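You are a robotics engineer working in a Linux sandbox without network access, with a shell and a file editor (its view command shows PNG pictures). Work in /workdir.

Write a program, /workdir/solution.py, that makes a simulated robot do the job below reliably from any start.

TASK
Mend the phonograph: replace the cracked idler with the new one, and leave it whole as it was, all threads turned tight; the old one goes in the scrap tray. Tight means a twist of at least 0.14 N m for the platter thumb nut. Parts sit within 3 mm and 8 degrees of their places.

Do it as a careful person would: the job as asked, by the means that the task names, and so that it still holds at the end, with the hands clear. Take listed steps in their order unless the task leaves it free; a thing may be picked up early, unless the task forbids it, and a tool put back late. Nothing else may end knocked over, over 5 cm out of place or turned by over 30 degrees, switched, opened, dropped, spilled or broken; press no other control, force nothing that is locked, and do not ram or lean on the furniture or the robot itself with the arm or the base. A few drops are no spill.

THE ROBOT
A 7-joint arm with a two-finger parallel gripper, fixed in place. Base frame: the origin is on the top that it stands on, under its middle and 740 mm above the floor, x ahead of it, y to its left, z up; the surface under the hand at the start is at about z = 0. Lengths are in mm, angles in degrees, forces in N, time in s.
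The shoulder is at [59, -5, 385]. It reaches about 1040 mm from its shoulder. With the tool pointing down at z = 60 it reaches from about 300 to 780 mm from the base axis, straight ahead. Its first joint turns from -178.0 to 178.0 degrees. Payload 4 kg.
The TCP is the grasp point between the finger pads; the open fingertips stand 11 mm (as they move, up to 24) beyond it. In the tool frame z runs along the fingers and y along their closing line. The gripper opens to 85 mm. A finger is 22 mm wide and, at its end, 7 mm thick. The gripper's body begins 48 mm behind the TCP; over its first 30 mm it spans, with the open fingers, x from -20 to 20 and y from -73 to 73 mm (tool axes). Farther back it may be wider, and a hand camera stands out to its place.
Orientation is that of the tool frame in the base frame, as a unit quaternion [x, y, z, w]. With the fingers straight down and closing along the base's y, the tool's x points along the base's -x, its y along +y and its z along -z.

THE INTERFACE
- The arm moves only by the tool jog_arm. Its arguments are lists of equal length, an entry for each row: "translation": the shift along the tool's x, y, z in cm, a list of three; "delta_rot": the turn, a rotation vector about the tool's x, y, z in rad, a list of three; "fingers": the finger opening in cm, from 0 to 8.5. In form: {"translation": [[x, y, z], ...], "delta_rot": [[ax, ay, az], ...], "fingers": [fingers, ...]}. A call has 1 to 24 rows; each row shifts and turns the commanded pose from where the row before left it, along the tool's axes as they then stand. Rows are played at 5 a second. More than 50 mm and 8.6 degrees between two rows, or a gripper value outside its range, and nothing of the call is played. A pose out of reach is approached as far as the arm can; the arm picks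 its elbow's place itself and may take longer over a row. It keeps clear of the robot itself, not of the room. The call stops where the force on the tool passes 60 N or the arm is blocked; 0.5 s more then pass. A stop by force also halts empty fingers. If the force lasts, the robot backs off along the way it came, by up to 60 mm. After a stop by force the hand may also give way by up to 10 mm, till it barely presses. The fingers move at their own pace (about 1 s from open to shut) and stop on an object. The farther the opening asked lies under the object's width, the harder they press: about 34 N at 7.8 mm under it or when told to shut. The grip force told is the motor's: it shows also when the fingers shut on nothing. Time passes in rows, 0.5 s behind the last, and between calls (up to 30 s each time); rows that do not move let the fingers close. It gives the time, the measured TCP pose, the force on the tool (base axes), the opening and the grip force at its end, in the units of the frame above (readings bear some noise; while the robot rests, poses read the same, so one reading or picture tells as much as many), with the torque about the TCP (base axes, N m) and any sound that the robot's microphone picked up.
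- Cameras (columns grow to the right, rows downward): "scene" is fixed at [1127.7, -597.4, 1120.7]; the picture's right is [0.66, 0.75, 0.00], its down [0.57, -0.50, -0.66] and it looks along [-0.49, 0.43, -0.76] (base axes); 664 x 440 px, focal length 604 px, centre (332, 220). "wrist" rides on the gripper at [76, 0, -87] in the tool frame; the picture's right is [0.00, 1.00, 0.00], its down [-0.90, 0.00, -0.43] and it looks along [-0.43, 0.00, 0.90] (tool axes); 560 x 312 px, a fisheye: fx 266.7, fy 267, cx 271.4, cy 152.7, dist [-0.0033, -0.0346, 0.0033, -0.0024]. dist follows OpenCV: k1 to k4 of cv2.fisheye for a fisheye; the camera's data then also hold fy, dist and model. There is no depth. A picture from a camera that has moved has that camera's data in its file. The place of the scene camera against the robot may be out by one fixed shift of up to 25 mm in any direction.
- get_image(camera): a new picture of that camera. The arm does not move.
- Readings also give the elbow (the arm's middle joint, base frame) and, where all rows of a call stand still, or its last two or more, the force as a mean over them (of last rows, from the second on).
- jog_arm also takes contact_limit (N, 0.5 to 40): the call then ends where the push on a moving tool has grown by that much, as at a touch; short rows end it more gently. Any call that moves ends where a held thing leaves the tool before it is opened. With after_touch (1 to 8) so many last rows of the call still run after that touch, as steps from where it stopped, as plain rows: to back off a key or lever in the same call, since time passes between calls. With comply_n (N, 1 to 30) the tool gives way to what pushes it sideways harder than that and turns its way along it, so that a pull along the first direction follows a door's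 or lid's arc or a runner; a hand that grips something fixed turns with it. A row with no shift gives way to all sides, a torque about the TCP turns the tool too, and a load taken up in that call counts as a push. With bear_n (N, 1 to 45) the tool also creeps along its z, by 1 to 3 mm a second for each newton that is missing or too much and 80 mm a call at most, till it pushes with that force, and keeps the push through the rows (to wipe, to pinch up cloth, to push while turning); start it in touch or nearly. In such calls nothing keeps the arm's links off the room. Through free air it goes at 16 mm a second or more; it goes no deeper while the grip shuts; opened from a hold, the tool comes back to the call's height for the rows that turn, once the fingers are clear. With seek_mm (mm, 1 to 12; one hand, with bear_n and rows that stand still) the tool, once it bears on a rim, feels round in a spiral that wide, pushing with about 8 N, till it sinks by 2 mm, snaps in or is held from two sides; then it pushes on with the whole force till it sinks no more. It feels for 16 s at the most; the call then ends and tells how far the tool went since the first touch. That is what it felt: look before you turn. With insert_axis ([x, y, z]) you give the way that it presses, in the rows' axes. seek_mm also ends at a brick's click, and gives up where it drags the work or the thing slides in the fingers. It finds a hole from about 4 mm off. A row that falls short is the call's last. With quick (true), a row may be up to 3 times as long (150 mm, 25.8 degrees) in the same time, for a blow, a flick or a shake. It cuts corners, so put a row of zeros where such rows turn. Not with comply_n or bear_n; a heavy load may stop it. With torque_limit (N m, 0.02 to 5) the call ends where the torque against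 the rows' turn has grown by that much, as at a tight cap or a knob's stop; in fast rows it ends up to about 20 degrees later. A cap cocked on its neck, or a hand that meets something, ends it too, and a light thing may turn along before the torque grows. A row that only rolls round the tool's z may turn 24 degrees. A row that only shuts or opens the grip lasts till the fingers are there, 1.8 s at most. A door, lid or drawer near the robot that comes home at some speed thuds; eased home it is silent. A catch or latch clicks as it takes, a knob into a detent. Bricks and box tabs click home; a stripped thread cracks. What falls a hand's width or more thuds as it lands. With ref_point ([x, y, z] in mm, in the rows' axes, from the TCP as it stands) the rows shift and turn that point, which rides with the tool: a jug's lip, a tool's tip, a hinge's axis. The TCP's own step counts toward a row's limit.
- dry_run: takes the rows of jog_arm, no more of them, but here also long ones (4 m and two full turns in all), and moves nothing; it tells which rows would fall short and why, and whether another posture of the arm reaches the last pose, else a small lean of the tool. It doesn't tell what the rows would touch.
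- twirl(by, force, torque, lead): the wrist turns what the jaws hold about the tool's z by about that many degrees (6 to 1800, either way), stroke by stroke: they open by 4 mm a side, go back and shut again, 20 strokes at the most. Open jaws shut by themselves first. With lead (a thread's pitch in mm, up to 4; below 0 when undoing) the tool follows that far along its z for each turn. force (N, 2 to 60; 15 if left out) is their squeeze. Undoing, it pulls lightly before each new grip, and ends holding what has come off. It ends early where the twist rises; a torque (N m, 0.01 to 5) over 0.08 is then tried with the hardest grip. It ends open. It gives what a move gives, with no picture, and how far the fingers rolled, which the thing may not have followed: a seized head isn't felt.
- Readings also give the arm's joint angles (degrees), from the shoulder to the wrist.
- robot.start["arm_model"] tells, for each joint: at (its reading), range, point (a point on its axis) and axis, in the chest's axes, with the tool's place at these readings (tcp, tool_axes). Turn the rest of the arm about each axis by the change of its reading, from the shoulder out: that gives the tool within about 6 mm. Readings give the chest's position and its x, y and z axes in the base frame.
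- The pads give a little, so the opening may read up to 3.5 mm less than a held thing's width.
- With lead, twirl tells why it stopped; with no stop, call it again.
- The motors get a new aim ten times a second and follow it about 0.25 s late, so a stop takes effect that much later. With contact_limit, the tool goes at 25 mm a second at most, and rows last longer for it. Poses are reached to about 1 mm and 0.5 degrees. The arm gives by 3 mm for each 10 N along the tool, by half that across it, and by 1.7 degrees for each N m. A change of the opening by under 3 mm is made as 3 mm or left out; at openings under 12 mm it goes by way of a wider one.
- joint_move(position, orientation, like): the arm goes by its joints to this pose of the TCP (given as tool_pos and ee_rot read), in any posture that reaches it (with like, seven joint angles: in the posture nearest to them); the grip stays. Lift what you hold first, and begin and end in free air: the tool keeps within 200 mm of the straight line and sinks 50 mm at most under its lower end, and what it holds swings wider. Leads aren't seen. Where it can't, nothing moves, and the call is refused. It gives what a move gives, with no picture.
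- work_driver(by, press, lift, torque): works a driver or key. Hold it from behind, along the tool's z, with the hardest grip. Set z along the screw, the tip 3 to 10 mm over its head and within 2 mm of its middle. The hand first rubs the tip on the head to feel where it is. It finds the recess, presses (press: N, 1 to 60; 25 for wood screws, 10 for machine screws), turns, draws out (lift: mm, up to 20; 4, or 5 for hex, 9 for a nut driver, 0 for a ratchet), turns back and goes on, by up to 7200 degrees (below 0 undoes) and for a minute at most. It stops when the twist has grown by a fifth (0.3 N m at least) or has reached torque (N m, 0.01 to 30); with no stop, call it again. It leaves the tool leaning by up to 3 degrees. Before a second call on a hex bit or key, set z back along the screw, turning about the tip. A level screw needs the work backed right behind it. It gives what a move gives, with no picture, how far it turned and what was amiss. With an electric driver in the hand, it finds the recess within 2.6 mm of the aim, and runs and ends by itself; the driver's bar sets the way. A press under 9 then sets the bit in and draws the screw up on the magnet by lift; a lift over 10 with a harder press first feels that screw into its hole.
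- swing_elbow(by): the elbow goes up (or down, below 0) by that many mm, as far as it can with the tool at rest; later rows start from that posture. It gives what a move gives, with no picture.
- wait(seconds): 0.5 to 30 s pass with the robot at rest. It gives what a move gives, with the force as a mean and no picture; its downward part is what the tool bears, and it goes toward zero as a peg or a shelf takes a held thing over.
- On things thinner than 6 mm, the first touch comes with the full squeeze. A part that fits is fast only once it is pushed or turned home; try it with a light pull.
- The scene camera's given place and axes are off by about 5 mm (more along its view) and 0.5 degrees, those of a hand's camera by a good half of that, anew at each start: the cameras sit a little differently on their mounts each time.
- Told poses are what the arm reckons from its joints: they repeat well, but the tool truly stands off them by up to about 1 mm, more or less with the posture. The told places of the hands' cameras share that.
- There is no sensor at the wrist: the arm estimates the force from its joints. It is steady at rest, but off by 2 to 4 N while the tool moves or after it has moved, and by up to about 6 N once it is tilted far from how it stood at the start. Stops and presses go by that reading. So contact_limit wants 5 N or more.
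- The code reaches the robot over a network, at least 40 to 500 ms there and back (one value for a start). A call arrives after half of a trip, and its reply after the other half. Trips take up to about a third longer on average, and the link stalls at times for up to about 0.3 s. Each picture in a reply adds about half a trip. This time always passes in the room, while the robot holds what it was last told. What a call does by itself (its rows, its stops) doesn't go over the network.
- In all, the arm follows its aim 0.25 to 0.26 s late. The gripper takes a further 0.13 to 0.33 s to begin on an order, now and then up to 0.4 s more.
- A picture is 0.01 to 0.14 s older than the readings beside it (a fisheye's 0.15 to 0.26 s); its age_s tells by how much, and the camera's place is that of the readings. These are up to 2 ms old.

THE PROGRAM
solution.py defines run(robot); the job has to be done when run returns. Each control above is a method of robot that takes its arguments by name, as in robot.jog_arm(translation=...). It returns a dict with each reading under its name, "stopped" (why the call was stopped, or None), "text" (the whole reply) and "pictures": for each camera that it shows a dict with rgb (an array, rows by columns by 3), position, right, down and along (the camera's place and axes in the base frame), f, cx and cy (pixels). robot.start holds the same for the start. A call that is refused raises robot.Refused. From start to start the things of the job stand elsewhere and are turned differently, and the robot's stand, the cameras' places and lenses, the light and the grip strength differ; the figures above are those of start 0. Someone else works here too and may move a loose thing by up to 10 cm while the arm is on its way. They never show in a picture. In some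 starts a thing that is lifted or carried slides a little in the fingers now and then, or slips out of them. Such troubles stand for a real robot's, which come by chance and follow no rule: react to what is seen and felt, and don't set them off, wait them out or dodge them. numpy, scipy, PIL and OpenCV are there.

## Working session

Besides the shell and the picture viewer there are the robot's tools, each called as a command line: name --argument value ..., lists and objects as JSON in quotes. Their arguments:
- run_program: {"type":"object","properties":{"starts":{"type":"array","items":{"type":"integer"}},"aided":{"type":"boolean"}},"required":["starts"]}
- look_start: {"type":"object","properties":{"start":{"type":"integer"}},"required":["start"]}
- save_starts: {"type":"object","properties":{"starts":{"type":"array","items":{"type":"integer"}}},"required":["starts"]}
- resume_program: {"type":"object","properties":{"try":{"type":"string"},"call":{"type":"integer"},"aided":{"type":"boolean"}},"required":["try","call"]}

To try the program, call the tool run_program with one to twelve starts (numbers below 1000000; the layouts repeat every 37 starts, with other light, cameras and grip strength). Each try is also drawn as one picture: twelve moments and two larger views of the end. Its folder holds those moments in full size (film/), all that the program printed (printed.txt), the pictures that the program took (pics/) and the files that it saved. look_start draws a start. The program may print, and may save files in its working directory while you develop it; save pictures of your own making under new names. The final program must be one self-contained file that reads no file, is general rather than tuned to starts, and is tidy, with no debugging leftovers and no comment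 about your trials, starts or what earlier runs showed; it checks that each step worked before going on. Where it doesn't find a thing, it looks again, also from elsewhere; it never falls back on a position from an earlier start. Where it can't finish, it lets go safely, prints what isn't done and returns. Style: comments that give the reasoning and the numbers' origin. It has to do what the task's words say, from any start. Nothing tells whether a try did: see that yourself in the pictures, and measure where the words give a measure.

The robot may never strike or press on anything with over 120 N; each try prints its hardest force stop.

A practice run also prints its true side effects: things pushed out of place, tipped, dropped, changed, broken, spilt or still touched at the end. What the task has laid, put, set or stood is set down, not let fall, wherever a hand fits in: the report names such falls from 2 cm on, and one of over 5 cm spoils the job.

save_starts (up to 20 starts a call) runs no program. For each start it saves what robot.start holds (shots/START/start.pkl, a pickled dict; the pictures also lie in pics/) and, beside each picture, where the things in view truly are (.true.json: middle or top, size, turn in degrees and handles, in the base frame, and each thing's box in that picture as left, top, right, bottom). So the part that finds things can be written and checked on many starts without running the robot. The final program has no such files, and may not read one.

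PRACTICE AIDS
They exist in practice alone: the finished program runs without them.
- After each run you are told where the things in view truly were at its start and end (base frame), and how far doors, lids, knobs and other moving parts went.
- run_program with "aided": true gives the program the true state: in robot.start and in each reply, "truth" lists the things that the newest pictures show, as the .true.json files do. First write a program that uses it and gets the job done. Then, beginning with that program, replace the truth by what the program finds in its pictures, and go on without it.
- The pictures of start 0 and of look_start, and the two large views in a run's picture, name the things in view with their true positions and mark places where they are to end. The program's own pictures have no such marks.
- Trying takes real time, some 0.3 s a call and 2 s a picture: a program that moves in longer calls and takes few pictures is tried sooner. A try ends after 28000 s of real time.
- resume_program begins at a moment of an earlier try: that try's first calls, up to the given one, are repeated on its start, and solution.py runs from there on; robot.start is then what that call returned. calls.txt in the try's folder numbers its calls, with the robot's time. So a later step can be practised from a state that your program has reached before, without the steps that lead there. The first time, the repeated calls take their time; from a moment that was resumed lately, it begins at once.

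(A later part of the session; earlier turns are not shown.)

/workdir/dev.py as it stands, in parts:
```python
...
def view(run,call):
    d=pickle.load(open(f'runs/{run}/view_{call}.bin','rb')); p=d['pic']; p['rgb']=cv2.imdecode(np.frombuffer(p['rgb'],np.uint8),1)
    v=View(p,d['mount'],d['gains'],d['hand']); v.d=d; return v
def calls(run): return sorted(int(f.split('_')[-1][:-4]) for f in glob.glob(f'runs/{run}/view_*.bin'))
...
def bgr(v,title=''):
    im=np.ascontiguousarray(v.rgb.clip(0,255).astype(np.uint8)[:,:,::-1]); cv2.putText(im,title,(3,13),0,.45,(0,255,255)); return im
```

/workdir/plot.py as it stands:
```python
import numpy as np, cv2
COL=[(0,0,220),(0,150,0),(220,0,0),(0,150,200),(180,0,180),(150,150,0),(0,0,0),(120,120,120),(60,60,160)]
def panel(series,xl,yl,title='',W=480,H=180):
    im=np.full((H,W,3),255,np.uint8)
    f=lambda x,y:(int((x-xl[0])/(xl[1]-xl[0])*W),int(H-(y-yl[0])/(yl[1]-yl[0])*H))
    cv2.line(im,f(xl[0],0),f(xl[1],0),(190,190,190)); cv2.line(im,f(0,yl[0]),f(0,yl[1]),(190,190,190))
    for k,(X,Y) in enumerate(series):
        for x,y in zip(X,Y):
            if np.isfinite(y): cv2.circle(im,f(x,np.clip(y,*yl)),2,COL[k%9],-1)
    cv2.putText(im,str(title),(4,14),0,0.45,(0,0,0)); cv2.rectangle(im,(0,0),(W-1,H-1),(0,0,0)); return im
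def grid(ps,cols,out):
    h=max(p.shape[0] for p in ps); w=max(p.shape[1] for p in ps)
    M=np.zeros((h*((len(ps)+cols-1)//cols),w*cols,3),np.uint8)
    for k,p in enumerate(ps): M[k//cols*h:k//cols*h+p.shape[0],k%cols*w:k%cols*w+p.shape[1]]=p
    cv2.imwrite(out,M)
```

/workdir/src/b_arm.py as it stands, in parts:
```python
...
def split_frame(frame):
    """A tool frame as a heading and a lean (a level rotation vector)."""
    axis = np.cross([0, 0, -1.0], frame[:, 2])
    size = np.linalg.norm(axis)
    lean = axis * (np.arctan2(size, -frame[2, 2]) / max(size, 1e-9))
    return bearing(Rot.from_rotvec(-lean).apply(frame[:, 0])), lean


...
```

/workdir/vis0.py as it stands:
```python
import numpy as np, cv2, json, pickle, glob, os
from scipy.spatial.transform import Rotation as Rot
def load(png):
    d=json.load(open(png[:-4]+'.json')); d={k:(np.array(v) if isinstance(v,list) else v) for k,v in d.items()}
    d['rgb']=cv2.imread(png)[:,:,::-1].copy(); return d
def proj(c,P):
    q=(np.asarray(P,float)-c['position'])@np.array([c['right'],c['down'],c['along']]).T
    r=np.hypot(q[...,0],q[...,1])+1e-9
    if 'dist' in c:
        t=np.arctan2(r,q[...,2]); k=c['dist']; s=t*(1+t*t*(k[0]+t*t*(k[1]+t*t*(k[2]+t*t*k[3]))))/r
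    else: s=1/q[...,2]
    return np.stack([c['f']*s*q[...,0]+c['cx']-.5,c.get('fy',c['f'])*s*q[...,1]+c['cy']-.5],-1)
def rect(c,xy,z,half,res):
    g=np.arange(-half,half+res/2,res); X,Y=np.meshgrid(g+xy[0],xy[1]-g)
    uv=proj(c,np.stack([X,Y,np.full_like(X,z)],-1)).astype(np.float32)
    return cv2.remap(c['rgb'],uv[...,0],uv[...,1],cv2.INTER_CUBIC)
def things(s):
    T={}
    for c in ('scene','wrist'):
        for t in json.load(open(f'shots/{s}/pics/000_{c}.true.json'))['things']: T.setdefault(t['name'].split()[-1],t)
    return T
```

```bash
cd /workdir && for r in 012 013 014; do echo "== $r"; ls runs/${r}_start0 | tr '\n' ' '; echo; cut -c1-260 runs/${r}_start0/printed.txt | tail -32; done
```

```text
== 012
calls.txt film film.png pics printed.txt solution.py 
     idler cap [350.0, -220.0, 6.0] -4.0 0 [0.0, 11.0]
     platter thumb nut [430.0, -220.0, 9.0] 167.0 0 [0.0, 17.0]
     cracked idler [742.0, 46.0, 10.0] -64.0 0 [4.0, 16.0]
## cap t 476.1 p [350.2, -220.4, 26.5] F [-0.2, -0.5, -1.8] M [-0.02, -0.06, 0.13] w 16.0 33.6 stop  []
## cap [4, 0] [ 4.5 -0.2] t 483.4 p [323.7, -90.4, 109.1] F [0.8, 0.1, -1.2] M [0.0, -0.04, 0.13] w 16.0 33.7 stop stopped in row 7: the force on the tool  []
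## cap [2, 0] [ 3.  -0.4] t 487.7 p [322.6, -90.9, 108.9] F [-1.1, -0.3, -1.4] M [0.04, -0.17, 0.05] w 16.0 33.5 stop stopped in row 7: the force on the tool  []
## cap [-2, 0] [-2.1 -0.3] t 491.9 p [317.4, -91.1, 108.8] F [-0.1, 0.6, -1.2] M [-0.16, 0.0, 0.15] w 16.0 34.2 stop stopped in row 6: the force on the tool  []
## cap [0, 2] [-0.1  1.6] t 497.2 p [320.0, -90.6, 103.2] F [0.0, -3.0, -0.5] M [-0.12, -0.06, 0.09] w 16.0 34.0 stop stopped in row 12: the force on the tool []
## cap [0, -2] [ 0.1 -1.1] t 502.4 p [320.1, -91.4, 103.0] F [-0.5, 1.2, -0.5] M [-0.14, -0.14, 0.09] w 16.0 33.8 stop stopped in row 10: the force on the tool []
## cap [1, 0] [ 0.9 -0.2] t 507.4 p [320.4, -91.0, 103.0] F [-1.4, -0.2, -0.4] M [-0.01, -0.2, 0.08] w 16.0 34.2 stop stopped in row 10: the force on the tool []
## cap [-1, 0] [-0.5  0.2] t 512.5 p [320.0, -90.9, 102.9] F [0.3, 0.0, -0.7] M [-0.22, -0.16, 0.09] w 16.0 33.4 stop stopped in row 10: the force on the tool []
## cap [0, 1] [-0.4  0.8] t 517.7 p [319.6, -90.9, 103.1] F [-0.1, -0.6, -0.9] M [0.01, -0.3, 0.07] w 16.0 33.7 stop stopped in row 11: the force on the tool []
## cap [0, -1] [-0.6 -0.6] t 522.9 p [320.2, -91.5, 103.0] F [-1.3, 0.1, -1.0] M [-0.12, -0.21, 0.2] w 16.0 34.1 stop stopped in row 11: the force on the tool []
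## cap [0, 0] [-0.2 -0.5] t 528.0 p [320.2, -91.2, 103.2] F [-0.9, 0.0, -0.6] M [-0.09, -0.17, 0.13] w 16.0 34.0 stop stopped in row 10: the force on the tool []
## press t 529.1 p [320.3, -91.3, 103.1] F [-1.4, 0.6, 1.9] M [-0.2, -0.3, 0.09] w 16.0 33.6 stop  []
## press t 530.3 p [320.4, -91.3, 103.0] F [-1.6, 0.9, 4.8] M [-0.25, -0.29, 0.09] w 16.0 33.9 stop  []
## press t 531.5 p [320.5, -91.3, 103.0] F [-2.0, 1.2, 8.0] M [-0.23, -0.3, 0.09] w 16.0 33.4 stop  []
## press t 532.6 p [320.6, -91.0, 102.9] F [-1.7, 0.0, 10.8] M [-0.2, -0.3, 0.11] w 16.0 34.0 stop  []
## press t 533.8 p [320.0, -91.3, 101.9] F [-2.5, 0.3, 11.4] M [-0.23, -0.22, 0.07] w 16.0 33.9 stop  ['heard: snap']
## press t 534.9 p [320.0, -91.3, 102.0] F [-2.8, 0.7, 14.7] M [-0.23, -0.19, 0.06] w 16.0 33.8 stop  []
## press t 536.1 p [319.9, -91.4, 102.0] F [-3.1, 0.2, 16.7] M [-0.19, -0.19, 0.03] w 16.0 34.1 stop  []
## press t 537.2 p [319.9, -91.5, 101.9] F [-3.5, 0.6, 19.7] M [-0.19, -0.21, 0.04] w 16.0 33.9 stop  []
     new idler [320.0, -91.0, 69.0] 140.0 0 [63.0, 75.0]
     phonograph platter [340.0, 201.0, 24.0] -4.0 0 [0.0, 48.0]
     idler cap [320.0, -91.0, 81.0] -4.0 0 [75.0, 86.0]
     platter thumb nut [430.0, -220.0, 9.0] 167.0 0 [0.0, 17.0]
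     cracked idler [742.0, 46.0, 10.0] -64.0 0 [4.0, 16.0]
     new idler [320.0, -91.0, 69.0] 140.0 0 [63.0, 75.0]
     phonograph platter [340.0, 201.0, 24.0] -4.0 0 [0.0, 48.0]
     idler cap [320.0, -91.0, 81.0] -4.0 0 [75.0, 86.0]
     platter thumb nut [430.0, -220.0, 9.0] 167.0 0 [0.0, 17.0]
     cracked idler [742.0, 46.0, 10.0] -64.0 0 [4.0, 16.0]
== 013
calls.txt film film.png pics printed.txt solution.py 
tool_pos: [356.5, -45.9, 140.0]
ee_rot: [0.5, 0.866, -0.005, -0.001]
wrist_force: [1.4, 0.3, -2.4]
mean force: [1.26, 0.23, -2.27]
moment: [-0.17, -0.01, 0.07]
grip_width: 41.7
grip_force: 0.0
joint angles: [33.4, 42.9, 60.6, 134.5, -63.1, 40.9, -164.6]
elbow: [307.1, 152.9, 690.0]
chest position: [0.0, -0.1, 384.8]
chest axes: [[1.0, 0.0, 0.0], [0.0, 1.0, 0.0], [0.0, 0.0, 1.0]]
fingers rolled: 720.0
strokes: 5
     phonograph platter [357.0, -46.0, 87.0] -8.0 0 [63.0, 111.0]
     platter thumb nut [357.0, -46.0, 121.0] -73.0 0 [113.0, 130.0]
## twirl time_s: 839.9
tool_pos: [357.0, -45.4, 138.0]
ee_rot: [-0.476, 0.88, 0.0, -0.004]
wrist_force: [-0.4, -0.6, -0.8]
mean force: [-0.2, -0.83, -0.99]
moment: [0.05, -0.21, 0.1]
grip_width: 41.7
grip_force: 0.0
joint angles: [15.0, 32.7, 31.8, 134.0, -43.8, 23.9, -69.3]
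elbow: [284.1, 54.0, 737.0]
chest position: [0.0, -0.1, 384.8]
chest axes: [[1.0, 0.0, 0.0], [0.0, 1.0, 0.0], [0.0, 0.0, 1.0]]
fingers rolled: 476.0
strokes: 5
stopped: the twist at the wrist rose to the torque asked for
     phonograph platter [357.0, -46.0, 87.0] -8.0 0 [63.0, 111.0]
     platter thumb nut [357.0, -46.0, 120.0] 169.0 0 [111.0, 128.0]
== 014
calls.txt film film.png pics printed.txt solution.py 
## roll 45 yaw 102.3 t 858.9 p [357.6, -45.5, 138.4] F [0.1, -0.2, -1.9] M [-0.06, -0.18, 0.41] w 28.1 33.6 stop  []
## roll 48 yaw 98.9 t 860.0 p [356.7, -45.7, 138.0] F [0.7, 0.8, -1.9] M [-0.24, -0.13, 0.3] w 28.1 34.1 stop  []
## roll 51 yaw 96.3 t 861.1 p [356.7, -45.8, 138.0] F [0.4, -0.6, -1.7] M [-0.12, 0.07, 0.31] w 28.1 33.8 stop  []
## roll 54 yaw 93.2 t 862.3 p [357.0, -45.8, 138.1] F [1.0, -0.1, -2.4] M [0.11, -0.08, 0.39] w 27.7 33.5 stop  []
## roll 57 yaw 90.3 t 863.5 p [357.0, -45.8, 138.0] F [0.3, -0.2, -1.7] M [-0.08, 0.0, 0.41] w 27.7 34.0 stop  []
## roll 60 yaw 87.5 t 864.6 p [356.9, -45.8, 138.1] F [-0.6, 0.8, -1.9] M [-0.17, -0.14, 0.44] w 27.7 33.8 stop  []
## roll 63 yaw 84.5 t 865.8 p [357.1, -45.9, 138.1] F [0.0, 0.4, -1.8] M [-0.14, -0.17, 0.42] w 27.7 33.7 stop  []
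## roll 66 yaw 81.4 t 867.0 p [356.7, -45.9, 138.1] F [-1.2, -0.8, -2.2] M [0.02, -0.09, 0.3] w 28.1 33.7 stop  []
## roll 69 yaw 78.3 t 868.1 p [357.0, -45.9, 138.1] F [-0.3, -0.4, -1.8] M [-0.04, -0.18, 0.29] w 28.1 33.6 stop  []
## roll 72 yaw 74.9 t 869.3 p [356.4, -45.8, 138.1] F [-1.9, -1.0, -0.5] M [0.11, -0.18, 0.1] w 28.1 33.6 stop  []
## roll 75 yaw 72.1 t 870.4 p [356.9, -46.0, 138.1] F [-0.6, -0.6, -1.5] M [-0.04, -0.25, 0.16] w 28.1 34.2 stop  []
## roll 78 yaw 68.8 t 871.6 p [356.9, -46.0, 138.1] F [0.5, -0.4, -1.2] M [0.01, -0.09, 0.23] w 27.7 33.8 stop  []
## roll 81 yaw 66.2 t 872.8 p [356.8, -46.0, 138.1] F [-0.5, 0.0, -2.2] M [-0.01, -0.18, 0.32] w 27.7 33.7 stop  []
## roll 84 yaw 63.2 t 873.9 p [356.8, -46.1, 138.2] F [-0.5, -1.0, -1.4] M [0.1, -0.19, 0.44] w 27.7 33.7 stop  []
## roll 87 yaw 60.5 t 875.1 p [356.8, -46.1, 138.2] F [0.9, -2.0, -1.7] M [0.0, -0.07, 0.59] w 27.7 33.6 stop  []
## roll 90 yaw 57.2 t 876.2 p [356.7, -46.1, 138.2] F [0.4, -0.5, -1.1] M [0.12, 0.05, 0.39] w 28.1 33.8 stop  []
[{'name': 'phonograph deck', 'centre': [387.0, -48.0, 61.0], 'size': [280.0, 210.0, 121.0], 'yaw': -4.0, 'tilt': 0, 'foot_top_z': [0.0, 121.0]}, {'name': 'platter thumb nut', 'centre': [357.0, -46.0, 120.0], 'size': [28.0, 28.0, 17.0], 'yaw': 167.0, 'tilt': 0,
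## roll 87 yaw 59.4 t 877.5 p [356.6, -46.0, 138.2] F [-0.8, 0.0, -1.2] M [0.05, -0.1, 0.01] w 28.1 33.5 stop  []
## roll 84 yaw 62.5 t 878.6 p [356.8, -46.0, 138.1] F [0.2, 0.1, -0.8] M [0.01, -0.06, 0.05] w 27.7 33.4 stop  []
## roll 81 yaw 65.4 t 879.8 p [356.8, -46.1, 138.1] F [0.2, -0.3, -1.7] M [0.0, -0.16, -0.11] w 27.7 34.2 stop  []
## roll 78 yaw 68.4 t 880.9 p [356.7, -46.0, 138.1] F [-0.4, 0.8, -2.3] M [-0.06, -0.14, -0.17] w 27.7 33.7 stop  []
## roll 75 yaw 71.4 t 882.1 p [356.7, -46.0, 138.1] F [-1.7, -0.2, -1.9] M [0.11, -0.37, -0.23] w 27.7 34.0 stop  []
## roll 72 yaw 74.5 t 883.2 p [356.7, -45.9, 138.1] F [-0.6, 0.7, -1.3] M [-0.08, -0.15, -0.13] w 27.7 33.7 stop  []
## roll 69 yaw 77.6 t 884.4 p [356.7, -45.9, 138.1] F [0.4, 0.9, 0.0] M [-0.19, -0.05, -0.05] w 27.7 33.8 stop  []
## roll 66 yaw 80.4 t 885.6 p [356.7, -45.8, 138.1] F [0.3, 0.4, -0.3] M [-0.26, -0.02, 0.01] w 27.7 33.8 stop  []
## roll 63 yaw 83.6 t 886.7 p [356.7, -45.8, 138.1] F [0.4, 0.6, -1.9] M [-0.2, -0.08, 0.02] w 27.7 33.3 stop  []
## roll 60 yaw 86.6 t 887.9 p [356.7, -45.8, 138.1] F [-1.0, -0.3, -2.3] M [-0.02, -0.3, 0.08] w 27.7 33.6 stop  []
## roll 57 yaw 89.7 t 889.0 p [356.7, -45.8, 138.1] F [-0.9, -0.5, -1.7] M [-0.05, -0.3, 0.09] w 27.7 33.7 stop  []
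## roll 54 yaw 92.6 t 890.2 p [356.7, -45.8, 138.2] F [-0.6, -1.0, -0.1] M [0.25, -0.24, 0.05] w 27.7 33.9 stop  []
## roll 51 yaw 95.8 t 891.4 p [356.7, -45.7, 138.2] F [-0.9, -0.9, -1.6] M [0.16, -0.24, 0.05] w 27.7 33.8 stop  []
## roll 48 yaw 98.6 t 892.5 p [356.7, -45.7, 138.2] F [-0.1, 0.2, -1.6] M [0.06, -0.13, -0.03] w 27.7 33.6 stop  []
[{'name': 'phonograph deck', 'centre': [387.0, -48.0, 61.0], 'size': [280.0, 210.0, 121.0], 'yaw': -4.0, 'tilt': 0, 'foot_top_z': [0.0, 121.0]}, {'name': 'platter thumb nut', 'centre': [357.0, -46.0, 120.0], 'size': [28.0, 28.0, 17.0], 'yaw': -159.0, 'tilt': 0
```

```bash
cd /workdir && cat > t4.py <<'EOF'
from dev import *
for s in (0,1,3,19):
    r=f'019_start{s}'; print(r)
    for c in calls(r):
        v=view(r,c)
        if v.d['hold'] and v.d['hold'][0]=='thumb nut' or c in (calls(r)[0],calls(r)[-1]):
            print('  ',c,[(x['name'][-8:],x['centre'],x['yaw'],x['tilt']) for x in v.d['truth'] if 'centre' in x and ('nut' in x['name'] or x['name'].endswith('platter'))], round(split_frame(v.hand[1])[0]))
EOF
python t4.py; grep -n -E "thumb nut|^## |fingers rolled|stopped:" runs/013_start0/printed.txt | cut -c1-150 | tail -32; head -16 runs/014_start0/printed.txt | cut -c1-130
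```

```text
019_start0
   39 [(' platter', [357.0, -46.0, 87.0], -4.0, 0), ('humb nut', [357.0, -46.0, 120.0], -4.0, 0)] -9
   42 [(' platter', [357.0, -46.0, 87.0], -4.0, 0), ('humb nut', [357.0, -46.0, 120.0], -4.0, 0)] -9
   100 [(' platter', [357.0, -46.0, 87.0], -4.0, 0), ('humb nut', [600.0, -61.0, 28.0], -61.0, 0)] -6
   241 [(' platter', [356.0, -46.0, 87.0], -3.0, 0), ('humb nut', [599.0, -61.0, 9.0], -61.0, 0)] -6
   244 [(' platter', [356.0, -46.0, 87.0], -3.0, 0), ('humb nut', [356.0, -45.0, 139.0], 72.0, 0)] 127
   315 [(' platter', [356.0, -46.0, 87.0], -3.0, 0), ('humb nut', [357.0, -46.0, 120.0], 71.0, 0)] -149
019_start1
   39 [(' platter', [452.0, 164.0, 87.0], 96.0, 0), ('humb nut', [452.0, 164.0, 120.0], 96.0, 0)] 23
   42 [(' platter', [452.0, 164.0, 87.0], 96.0, 0), ('humb nut', [452.0, 164.0, 120.0], 96.0, 0)] 23
   100 [(' platter', [452.0, 164.0, 87.0], 96.0, 0), ('humb nut', [636.0, 235.0, 23.0], 35.0, 0)] 22
   271 [(' platter', [451.0, 164.0, 87.0], 81.0, 0), ('humb nut', [636.0, 237.0, 9.0], 34.0, 0)] 23
   274 [(' platter', [451.0, 164.0, 87.0], 81.0, 0), ('humb nut', [452.0, 164.0, 136.0], 170.0, 0)] 158
   345 [(' platter', [451.0, 164.0, 87.0], 81.0, 0), ('humb nut', [452.0, 164.0, 120.0], 169.0, 0)] -117
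019_start3
   39 [(' platter', [385.0, 17.0, 87.0], -8.0, 0), ('humb nut', [385.0, 17.0, 120.0], -8.0, 0)] 3
   42 [(' platter', [385.0, 17.0, 87.0], -8.0, 0), ('humb nut', [385.0, 17.0, 120.0], -8.0, 0)] 3
   101 [(' platter', [385.0, 17.0, 87.0], -8.0, 0), ('humb nut', [285.0, -161.0, 28.0], -127.0, 0)] -50
   261 [(' platter', [385.0, 17.0, 87.0], -8.0, 0), ('humb nut', [285.0, -161.0, 9.0], -127.0, 0)] -50
   265 [(' platter', [385.0, 17.0, 87.0], -8.0, 0), ('humb nut', [385.0, 18.0, 139.0], 61.0, 0)] 138
   371 [(' platter', [385.0, 17.0, 87.0], -8.0, 0), ('humb nut', [385.0, 17.0, 120.0], 60.0, 0)] -137
019_start19
   39 [(' platter', [355.0, 161.0, 87.0], -2.0, 0), ('humb nut', [355.0, 161.0, 120.0], -2.0, 0)] 28
   42 [(' platter', [355.0, 161.0, 87.0], -2.0, 0), ('humb nut', [355.0, 161.0, 120.0], -2.0, 0)] 28
   101 [(' platter', [355.0, 161.0, 87.0], -2.0, 0), ('humb nut', [334.0, -30.0, 28.0], 138.0, 1)] -126
   263 [(' platter', [355.0, 161.0, 87.0], -3.0, 0), ('humb nut', [335.0, -30.0, 9.0], 137.0, 0)] -126
   267 [(' platter', [355.0, 161.0, 87.0], -3.0, 0), ('humb nut', [355.0, 161.0, 139.0], 67.0, 0)] 164
   289 [(' platter', [355.0, 161.0, 87.0], -3.0, 0), ('humb nut', [355.0, 161.0, 124.0], -47.0, 0)] -112
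1:## hub t 548.3 p [339.8, 200.3, 56.3] F [-1.0, -0.8, -0.5] M [0.32, -0.11, 0.14] w 37.8 33.7 stop  []
2:## platter [0, 0] [ 0.  -0.1] t 560.3 p [356.5, -46.0, 119.3] F [-0.2, -0.1, -4.0] M [0.11, -0.12, 0.13] w 37.8 33.7 stop stopped in row 24: the for
3:## platter [1, 0] [ 0.7 -0.1] t 569.3 p [356.9, -46.4, 119.2] F [-1.6, 1.6, -4.8] M [-0.09, -0.19, 0.1] w 37.8 34.3 stop stopped in row 24: the forc
4:## platter [0, -1] [ 0.2 -1.3] t 576.7 p [357.5, -46.6, 139.8] F [-0.8, 1.7, -5.5] M [-0.15, -0.21, 0.0] w 37.8 33.8 stop stopped in row 17: the for
5:## platter [2, 0] [ 2.7 -0.3] t 584.2 p [357.7, -46.1, 133.5] F [-3.4, 2.3, -2.2] M [-0.12, -0.12, 0.01] w 37.4 33.9 stop stopped in row 19: the for
6:## platter [0, 2] [1.2 1.9] t 592.7 p [357.1, -45.4, 119.3] F [-1.0, -2.0, -4.2] M [-0.18, -0.07, 0.03] w 37.4 33.6 stop stopped in row 24: the forc
7:## platter [-3, 0] [-3.3  0.4] t 601.6 p [356.3, -45.9, 119.2] F [3.1, 0.0, -4.5] M [-0.05, -0.08, 0.18] w 37.4 33.8 stop stopped in row 24: the for
8:## platter [0, 0] [-0.7  0.2] t 610.5 p [356.6, -45.6, 119.4] F [-0.8, 0.7, -5.1] M [-0.11, -0.11, -0.01] w 37.4 34.0 stop stopped in row 24: the fo
9:## platter t 618.1 p [356.6, -45.8, 119.1] F [-0.5, -0.1, -4.4] M [-0.13, -0.11, 0.24] w 37.4 33.7 stop stopped in row 24: the force on the tool []
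11:     platter thumb nut [430.0, -220.0, 9.0] 167.0 0 [0.0, 17.0]
12:## nut [4, 0] [4.2 0.2] t 634.9 p [360.7, -46.4, 147.2] F [-1.5, 0.7, 0.2] M [-0.04, -0.32, 0.07] w 27.7 33.3 stop stopped in row 8: the force on t
13:## nut [2, 0] [ 1.8 -0.1] t 639.4 p [359.3, -45.7, 147.3] F [-0.6, -0.3, -0.2] M [-0.01, -0.15, 0.08] w 27.7 33.5 stop stopped in row 7: the force 
14:## nut [0, 2] [0.1 1.4] t 644.0 p [356.9, -44.7, 146.0] F [0.3, 0.0, -0.7] M [-0.27, -0.03, -0.01] w 27.7 34.2 stop stopped in row 9: the force on 
15:## nut [-1, 0] [-1.3  0.3] t 649.4 p [356.6, -45.9, 143.5] F [-0.2, -0.4, -1.2] M [-0.13, -0.16, -0.05] w 27.7 33.6 stop stopped in row 11: the for
16:## nut [0, -1] [ 0.7 -0.8] t 654.7 p [356.8, -45.7, 143.7] F [-0.6, 0.2, -1.9] M [-0.04, -0.14, 0.1] w 27.7 33.3 stop stopped in row 11: the force 
17:## nut [0, 0] [0.4 0. ] t 659.7 p [356.9, -46.0, 143.7] F [-0.8, 0.1, -0.6] M [-0.07, -0.11, 0.12] w 27.7 33.5 stop stopped in row 10: the force on
19:     platter thumb nut [357.0, -46.0, 126.0] 167.0 0 [117.0, 134.0]
20:## twirl time_s: 725.3
32:fingers rolled: 960.0
35:     platter thumb nut [357.0, -46.0, 123.0] -73.0 0 [115.0, 132.0]
36:## twirl time_s: 785.8
48:fingers rolled: 720.0
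51:     platter thumb nut [357.0, -46.0, 121.0] -73.0 0 [113.0, 130.0]
52:## twirl time_s: 839.9
64:fingers rolled: 476.0
66:stopped: the twist at the wrist rose to the torque asked for
68:     platter thumb nut [357.0, -46.0, 120.0] 169.0 0 [111.0, 128.0]
## grip t 841.4 p [357.0, -45.4, 138.1] F [-0.7, -0.1, -0.4] M [0.06, -0.2, 0.1] w 28.1 34.2 stop  []
## roll 3 yaw 144.3 t 842.6 p [357.1, -45.5, 138.1] F [-0.1, -1.3, -1.5] M [0.06, 0.02, 0.33] w 28.1 33.7 stop  []
## roll 6 yaw 141.4 t 843.8 p [357.2, -45.3, 138.1] F [1.1, 2.4, -1.7] M [-0.12, -0.1, 0.26] w 28.1 33.6 stop  []
## roll 9 yaw 138.2 t 845.0 p [356.8, -45.9, 138.1] F [-0.6, -0.3, -2.0] M [-0.15, -0.14, 0.23] w 27.7 33.9 stop  []
## roll 12 yaw 135.2 t 846.1 p [357.1, -45.5, 138.1] F [0.3, 1.1, -1.2] M [-0.12, -0.21, 0.36] w 27.7 34.1 stop  []
## roll 15 yaw 132.5 t 847.3 p [357.1, -45.5, 138.1] F [-0.1, 1.6, -2.2] M [-0.31, -0.18, 0.39] w 27.7 33.8 stop  []
## roll 18 yaw 129.5 t 848.4 p [357.2, -45.5, 138.1] F [0.7, 0.0, -1.9] M [-0.16, -0.04, 0.56] w 27.7 33.8 stop  []
## roll 21 yaw 126.4 t 849.6 p [357.1, -45.6, 138.1] F [0.0, -0.2, -1.8] M [0.01, 0.02, 0.47] w 28.1 33.7 stop  []
## roll 24 yaw 123.6 t 850.8 p [357.4, -45.5, 138.1] F [1.2, -0.5, -2.0] M [0.03, 0.01, 0.33] w 28.1 33.3 stop  []
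## roll 27 yaw 120.1 t 851.9 p [356.9, -45.8, 138.1] F [0.8, 0.8, -1.7] M [-0.24, 0.01, 0.22] w 28.1 33.7 stop  []
## roll 30 yaw 117.1 t 853.1 p [357.0, -45.8, 138.1] F [-0.7, 0.8, -1.3] M [-0.13, -0.2, 0.24] w 28.1 33.9 stop  []
## roll 33 yaw 113.9 t 854.2 p [357.0, -45.8, 138.1] F [-0.5, 0.7, -1.9] M [-0.1, -0.09, 0.22] w 27.7 33.9 stop  []
## roll 36 yaw 111.3 t 855.4 p [357.3, -45.7, 138.2] F [-0.2, -0.5, -2.0] M [0.09, -0.19, 0.36] w 27.7 33.9 stop  []
## roll 39 yaw 108.4 t 856.5 p [357.4, -45.7, 138.2] F [-0.3, -1.8, -1.2] M [0.16, -0.18, 0.39] w 27.7 34.0 stop  []
## roll 42 yaw 105.3 t 857.7 p [357.5, -45.8, 138.2] F [-1.0, -0.7, -1.0] M [0.05, -0.24, 0.49] w 27.7 34.1 stop  []
## roll 45 yaw 102.3 t 858.9 p [357.6, -45.5, 138.4] F [0.1, -0.2, -1.9] M [-0.06, -0.18, 0.41] w 28.1 33.6 stop  []
```

```bash
cd /workdir && echo "-- 10"; sed -n '/== remove_cap/,$p' runs/019_start10/log.txt | grep -v -E "truth| pull| press" | sed 's/stopped in row.*/STOP/' | cut -c1-200; echo "-- 31"; sed -n '/== remove_cap/,$p' runs/019_start31/log.txt | grep -v -E "truth| pull| press" | sed 's/stopped in row.*/STOP/' | cut -c1-200; grep truth runs/019_start31/log.txt | tail -12 | grep -o "'cap'\], [^)]*"; for s in 0 1 3 10 19 31; do grep -E " pull \[| press" runs/019_start$s/log.txt | grep -o -E "\] \[[^]]*\]" | awk -F, '{gsub(/\]/,"",$3); printf "%s",$3} END {print ""}'; done
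```

```text
-- 10
119 == remove_cap t= 291.7
124 best cracked idler 0.87 [789.85, -21.06, 63.0]
124 stud [789.85, -21.06] (21.30993247402077, 4)
127 best idler with its cap 0.81 [788.35, -20.73, 63.0]
127 measure idler with its cap [792.19, -18.9, 63.0] 0.76 last [789.85, -21.06, 63.0] tcp [786.1, -22.9, 157.2] [-8.0, 72.6, -25.6, 29.2, 23.3, 76.9, 17.1]
129 grip cap [791.1, -19.1, 102.4] 15.9 [-1.9, 1.2, -0.5] 31.1
130 gripped cap [792.19, -18.9, 75.0] 21.31 4
141 HEARD jog_arm heard: pop
143 carried [785.22, 143.82, 26.79] 15.9
144 lower cap [785.42, 144.02, 0.19] [-0.2, -1.2, 0.2] 15.9 STOP
148 measure cap [784.4, 144.12, 0.0] 0.94 last [785.42, 144.02, 0.0] tcp [781.7, 140.8, 82.6] [5.7, 80.1, -25.1, 25.4, 23.7, 73.2, 25.4]
148 == scrap_old_idler t= 341.3
151 measure cracked idler [790.96, -19.43, 63.0] 0.87 last [792.19, -18.9, 63.0] tcp [787.3, -21.2, 142.3] [-7.2, 73.1, -21.7, 30.0, 19.8, 74.9, 17.8]
153 grip cracked idler [790.3, -19.6, 87.7] 43.7 [-0.3, -0.4, -0.4] 29.4
154 gripped cracked idler [790.96, -19.43, 63.0] 21.31 4
158 carried [314.48, -110.05, 21.4] 43.7
159 lower cracked idler [314.08, -110.75, 0.2] [-0.8, -1.5, 1.1] 43.7 STOP
163 measure cracked idler [314.31, -110.72, 0.0] 1.0 last [314.08, -110.75, 0.0] tcp [311.2, -107.8, 79.2] [-17.1, 41.2, 6.4, 143.4, 18.5, -8.6, -35.3]
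165 best cracked idler 0.94 [312.81, -110.39, 0.0]
165 measure cracked idler [314.83, -109.52, 0.0] 0.6 last [314.31, -110.72, 0.0] tcp [314.7, -110.9, 79.6] [-26.6, 40.9, -3.3, 138.4, 63.6, 2.1, 11.9]
167 grip cracked idler [315.2, -109.8, 24.6] 43.7 [-1.2, -1.7, -0.3] 30.3
168 gripped cracked idler [314.83, -109.52, 0.0] 51.48 0
171 carried [363.7, 31.88, 119.5] 43.7
172 best scrap tray 0.96 [405.9, 22.0, 0.0]
174 carried [398.46, 34.94, 28.6] 43.7
175 lower cracked idler [399.21, 35.59, 13.7] [-0.7, -0.7, 0.4] 43.7 STOP
179 best scrap tray 0.85 [401.9, 22.0, 0.0]
179 == fit_new_idler t= 402.5
182 measure new idler [342.56, 181.7, 0.0] 0.84 last [347.57, 177.67, 0.0] tcp [344.6, 181.0, 79.6] [40.3, 41.8, 6.1, 129.0, -1.5, 8.3, -77.7]
184 grip new idler [342.0, 181.9, 24.4] 44.0 [-1.2, -0.2, 0.1] 29.8
185 gripped new idler [342.56, 181.7, 0.0] -43.3 4
189 carried [791.03, -19.46, 90.2] 44.0
190 == fit new idler t= 426.9
191 lower new idler [792.53, -19.05, 63.2] [3.1, 0.4, 2.8] 44.0 None
195 measure new idler [791.38, -19.8, 63.0] 1.0 last [790.96, -19.43, 63.0] tcp [786.3, -21.0, 142.5] [-6.7, 73.1, -20.2, 29.6, 18.5, 75.3, 18.3]
195 == fit_cap t= 435.2
198 measure cap [784.63, 144.1, 0.0] 0.98 last [784.4, 144.12, 0.0] tcp [780.0, 141.4, 81.5] [7.0, 78.7, -18.1, 27.5, 17.6, 71.3, 10.7]
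200 grip cap [783.3, 144.2, 26.9] 15.9 [-2.5, -1.6, 0.0] 30.6
201 gripped cap [784.63, 144.1, 0.0] 26.25 4
204 carried [792.11, -20.58, 90.7] 15.9
205 == fit cap t= 456.1
206 lower cap [791.31, -19.68, 76.4] [-0.4, 0.4, 1.7] 15.9 STOP
220 HEARD jog_arm heard: snap
223 == fit_platter t= 480.1
226 measure platter [519.91, -114.98, 0.0] 1.0 last [520.16, -115.28, 0.0] tcp [520.0, -116.4, 110.7] [-21.9, 46.0, -11.2, 100.8, 13.5, 34.3, -10.9]
228 grip platter [520.5, -115.4, 55.8] 38.1 [-0.5, 0.1, 0.3] 30.8
229 gripped platter [519.91, -114.98, 0.0] -14.06 0
231 HEARD jog_arm heard: thud STOP
231 STOPPED jog_arm STOP
-- 31
120 == remove_cap t= 234.4
125 best cracked idler 0.79 [337.91, 19.85, 63.0]
125 stud [337.91, 19.85] (59.96974072811036, 0)
128 best idler with its cap 0.84 [338.25, 18.35, 63.0]
128 measure idler with its cap [339.32, 20.69, 63.0] 0.74 last [337.91, 19.85, 63.0] tcp [337.7, 19.3, 156.4] [-16.2, 28.4, -25.8, 135.6, 33.1, 21.8, 21.9]
130 grip cap [339.2, 20.2, 101.5] 16.0 [-0.2, 0.6, 1.0] 34.4
131 gripped cap [339.32, 20.69, 75.0] 59.97 0
135 HEARD jog_arm heard: pop
145 carried [310.31, -115.18, 20.3] 16.0
146 lower cap [310.91, -115.58, -0.2] [0.4, -1.1, 1.8] 16.0 STOP
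150 measure cap [309.92, -115.53, 0.0] 0.92 last [310.91, -115.58, 0.0] tcp [310.9, -116.1, 81.8] [-23.2, 40.2, 1.9, 139.0, -47.2, 1.2, -87.6]
150 == scrap_old_idler t= 276.3
154 measure cracked idler [339.21, 20.82, 63.0] 0.98 last [339.32, 20.69, 63.0] tcp [340.0, 21.2, 142.1] [-12.5, 30.7, -22.0, 135.8, 36.0, 19.2, 18.8]
161 CALIB cracked idler bias toward camera 0.12 side -0.21 63.0 1.0
163 grip cracked idler [339.2, 20.4, 86.9] 43.5 [1.5, 0.3, 0.8] 33.6
164 gripped cracked idler [339.21, 20.82, 63.0] 59.97 0
167 carried [628.66, -34.96, 119.2] 43.5
168 best scrap tray 0.94 [666.1, -41.9, 0.0]
170 carried [663.11, -35.88, 29.8] 43.5
171 lower cracked idler [663.41, -36.07, 4.2] [0.0, -0.4, 1.6] 43.5 STOP
175 best scrap tray 0.86 [658.1, -41.9, 0.0]
175 == fit_new_idler t= 321.0
178 best new idler 0.99 [395.77, -96.9, 0.0]
178 measure new idler [395.98, -97.37, 0.0] 1.0 last [402.77, -100.9, 0.0] tcp [402.5, -100.7, 78.5] [-14.8, 42.6, 2.5, 124.6, -8.3, 12.6, -51.7]
180 grip new idler [396.3, -97.1, 23.0] 43.5 [1.7, 1.2, 1.8] 34.7
181 gripped new idler [395.98, -97.37, 0.0] -76.42 0
184 carried [339.55, 20.67, 89.9] 43.5
185 == fit new idler t= 339.2
186 lower new idler [339.31, 21.25, 63.0] [1.9, -1.1, 1.9] 43.5 STOP
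190 measure new idler [339.08, 21.36, 63.0] 1.0 last [339.21, 20.82, 63.0] tcp [339.2, 21.0, 142.4] [-14.8, 31.2, -25.5, 136.0, 41.4, 20.3, 12.8]
197 CALIB new idler bias toward camera 0.41 side -0.15 63.0 1.0
197 == fit_cap t= 359.6
201 measure cap [310.26, -115.37, 0.0] 0.93 last [309.92, -115.53, 0.0] tcp [309.7, -115.1, 82.0] [-23.9, 40.2, 1.1, 139.3, -43.0, 0.6, -91.8]
203 grip cap [310.1, -114.9, 26.8] 0.0 [1.9, 0.7, 1.0] 28.5
204 missed [310.1, -114.8, 26.7] None
'cap'], [311.0, -116.0, 6.0], 0
'cap'], [311.0, -116.0, 6.0], 0
'cap'], [311.0, -116.0, 6.0], 0
'cap'], [311.0, -116.0, 6.0], 0
'cap'], [311.0, -116.0, 6.0], 0
'cap'], [311.0, -116.0, 6.0], 0
'cap'], [311.0, -116.0, 6.0], 0
'cap'], [311.0, -116.0, 6.0], 0
 -4.0 -10.4 -2.1 -1.9 -1.9 -1.5 -1.7 -1.4 -0.9 -2.2 2.1 4.6 6.9 9.7 10.1
 -5.8 -8.9 -12.3 0.4 -1.1 -0.8 -1.4 -1.9 -1.0 -0.4 2.2 4.2 6.4 8.5 10.5 12.7 14.7 16.5 16.5
 -2.0 -5.7 0.5 -0.6 -0.4 0.3 0.6 0.4 1.5 1.2 4.3 6.6 9.6 12.2 12.4
 -1.4 -5.9 -7.4 -10.0 -10.3 -10.4 -11.4 -12.0 -12.4 -12.5 3.1 4.6 5.8 6.2 8.3 8.9 10.0 10.9 12.1 13.6 14.8 16.2
 -1.8 -8.2 -11.7 -15.8 0.4 -0.1 -1.4 -2.4 -1.1 -2.3 5.2 8.0 10.8 13.7 16.6 19.3 17.2
 -5.9 -10.1 -13.9 1.6 1.6 1.5 1.2 1.0 0.2 0.1
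```

```bash
cd /workdir && grep -E "^(13[1-9]|14[01]|20[5-9]|21[0-9]|22[0-3]) " runs/019_start10/log.txt | sed 's/stopped in row.*/STOP/' | sed -E "s/truth.*(\(\['idler', 'cap'\][^)]*\)).*/truth \1/" | cut -c1-150; tail -5 runs/019_start10/calls.txt; cat > t4.py <<'EOF'
from dev import *
ims=[]
for r,cs in (('019_start10',(130,201,204)),('019_start0',(204,207,219)),('019_start1',(206,210,185))):
    for c in cs:
        c=min(calls(r),key=lambda k:abs(k-c)); v=view(r,c); im=bgr(v)[110:290,180:370]; im=cv2.resize(im,None,fx=2,fy=2,interpolation=cv2.INTER_CUBIC); cv2.putText(im,f'{r} {c}',(3,13),0,.45,(0,255,255)); ims.append(im)
mont(ims,3,'v/a.png')
EOF
python t4.py
```

```text
131 pull [791.1, -19.1, 102.4] [-2.1, 1.9, -1.4] 15.9
132 pull [791.1, -19.1, 102.4] [-1.2, 2.1, -5.9] 15.9
133 pull [791.1, -19.1, 102.4] [-0.4, 2.1, -7.4] 15.9
134 pull [791.1, -19.1, 102.4] [1.1, 1.9, -10.0] 15.9
135 pull [790.9, -19.0, 102.4] [1.9, 2.0, -10.3] 15.9
136 pull [790.8, -18.9, 102.5] [3.9, 1.9, -10.4] 15.9
137 pull [790.7, -18.9, 102.6] [5.1, 1.9, -11.4] 15.9
138 pull [790.7, -18.9, 102.7] [6.5, 2.4, -12.0] 15.9
139 pull [790.6, -19.0, 102.8] [7.3, 2.4, -12.4] 15.9
140 pull [790.4, -19.2, 102.8] [7.9, 2.2, -12.5] 15.9
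141 HEARD jog_arm heard: pop
205 == fit cap t= 456.1
206 lower cap [791.31, -19.68, 76.4] [-0.4, 0.4, 1.7] 15.9 STOP
207 press [791.35, -19.64, 76.4] [-1.9, 0.9, 3.1] False
208 press [791.35, -19.64, 76.4] [-2.8, 0.9, 4.6] False
209 press [791.35, -19.64, 76.4] [-3.7, 1.0, 5.8] False
210 press [791.41, -19.68, 76.3] [-3.1, 0.4, 6.2] False
211 press [791.35, -19.64, 76.3] [-5.0, 0.9, 8.3] False
212 press [791.46, -19.67, 76.3] [-4.6, 0.4, 8.9] False
213 press [791.46, -19.67, 76.3] [-5.2, 0.3, 10.0] False
214 press [791.46, -19.67, 76.3] [-4.9, 0.9, 10.9] False
215 press [791.46, -19.67, 76.2] [-5.6, 1.0, 12.1] False
216 press [791.46, -19.67, 76.2] [-6.3, 1.0, 13.6] False
217 press [791.46, -19.67, 76.2] [-7.2, 0.9, 14.8] False
218 press [791.46, -19.67, 76.1] [-7.9, 0.9, 16.2] False
220 HEARD jog_arm heard: snap
223    truth (['idler', 'cap'], [791.0, -19.0, 82.0], 0)
223 == fit_platter t= 480.1
227 490.6 s jog_arm
228 492.6 s jog_arm
229 493.0 s get_image
230 494.7 s jog_arm
231 496.8 s jog_arm
```

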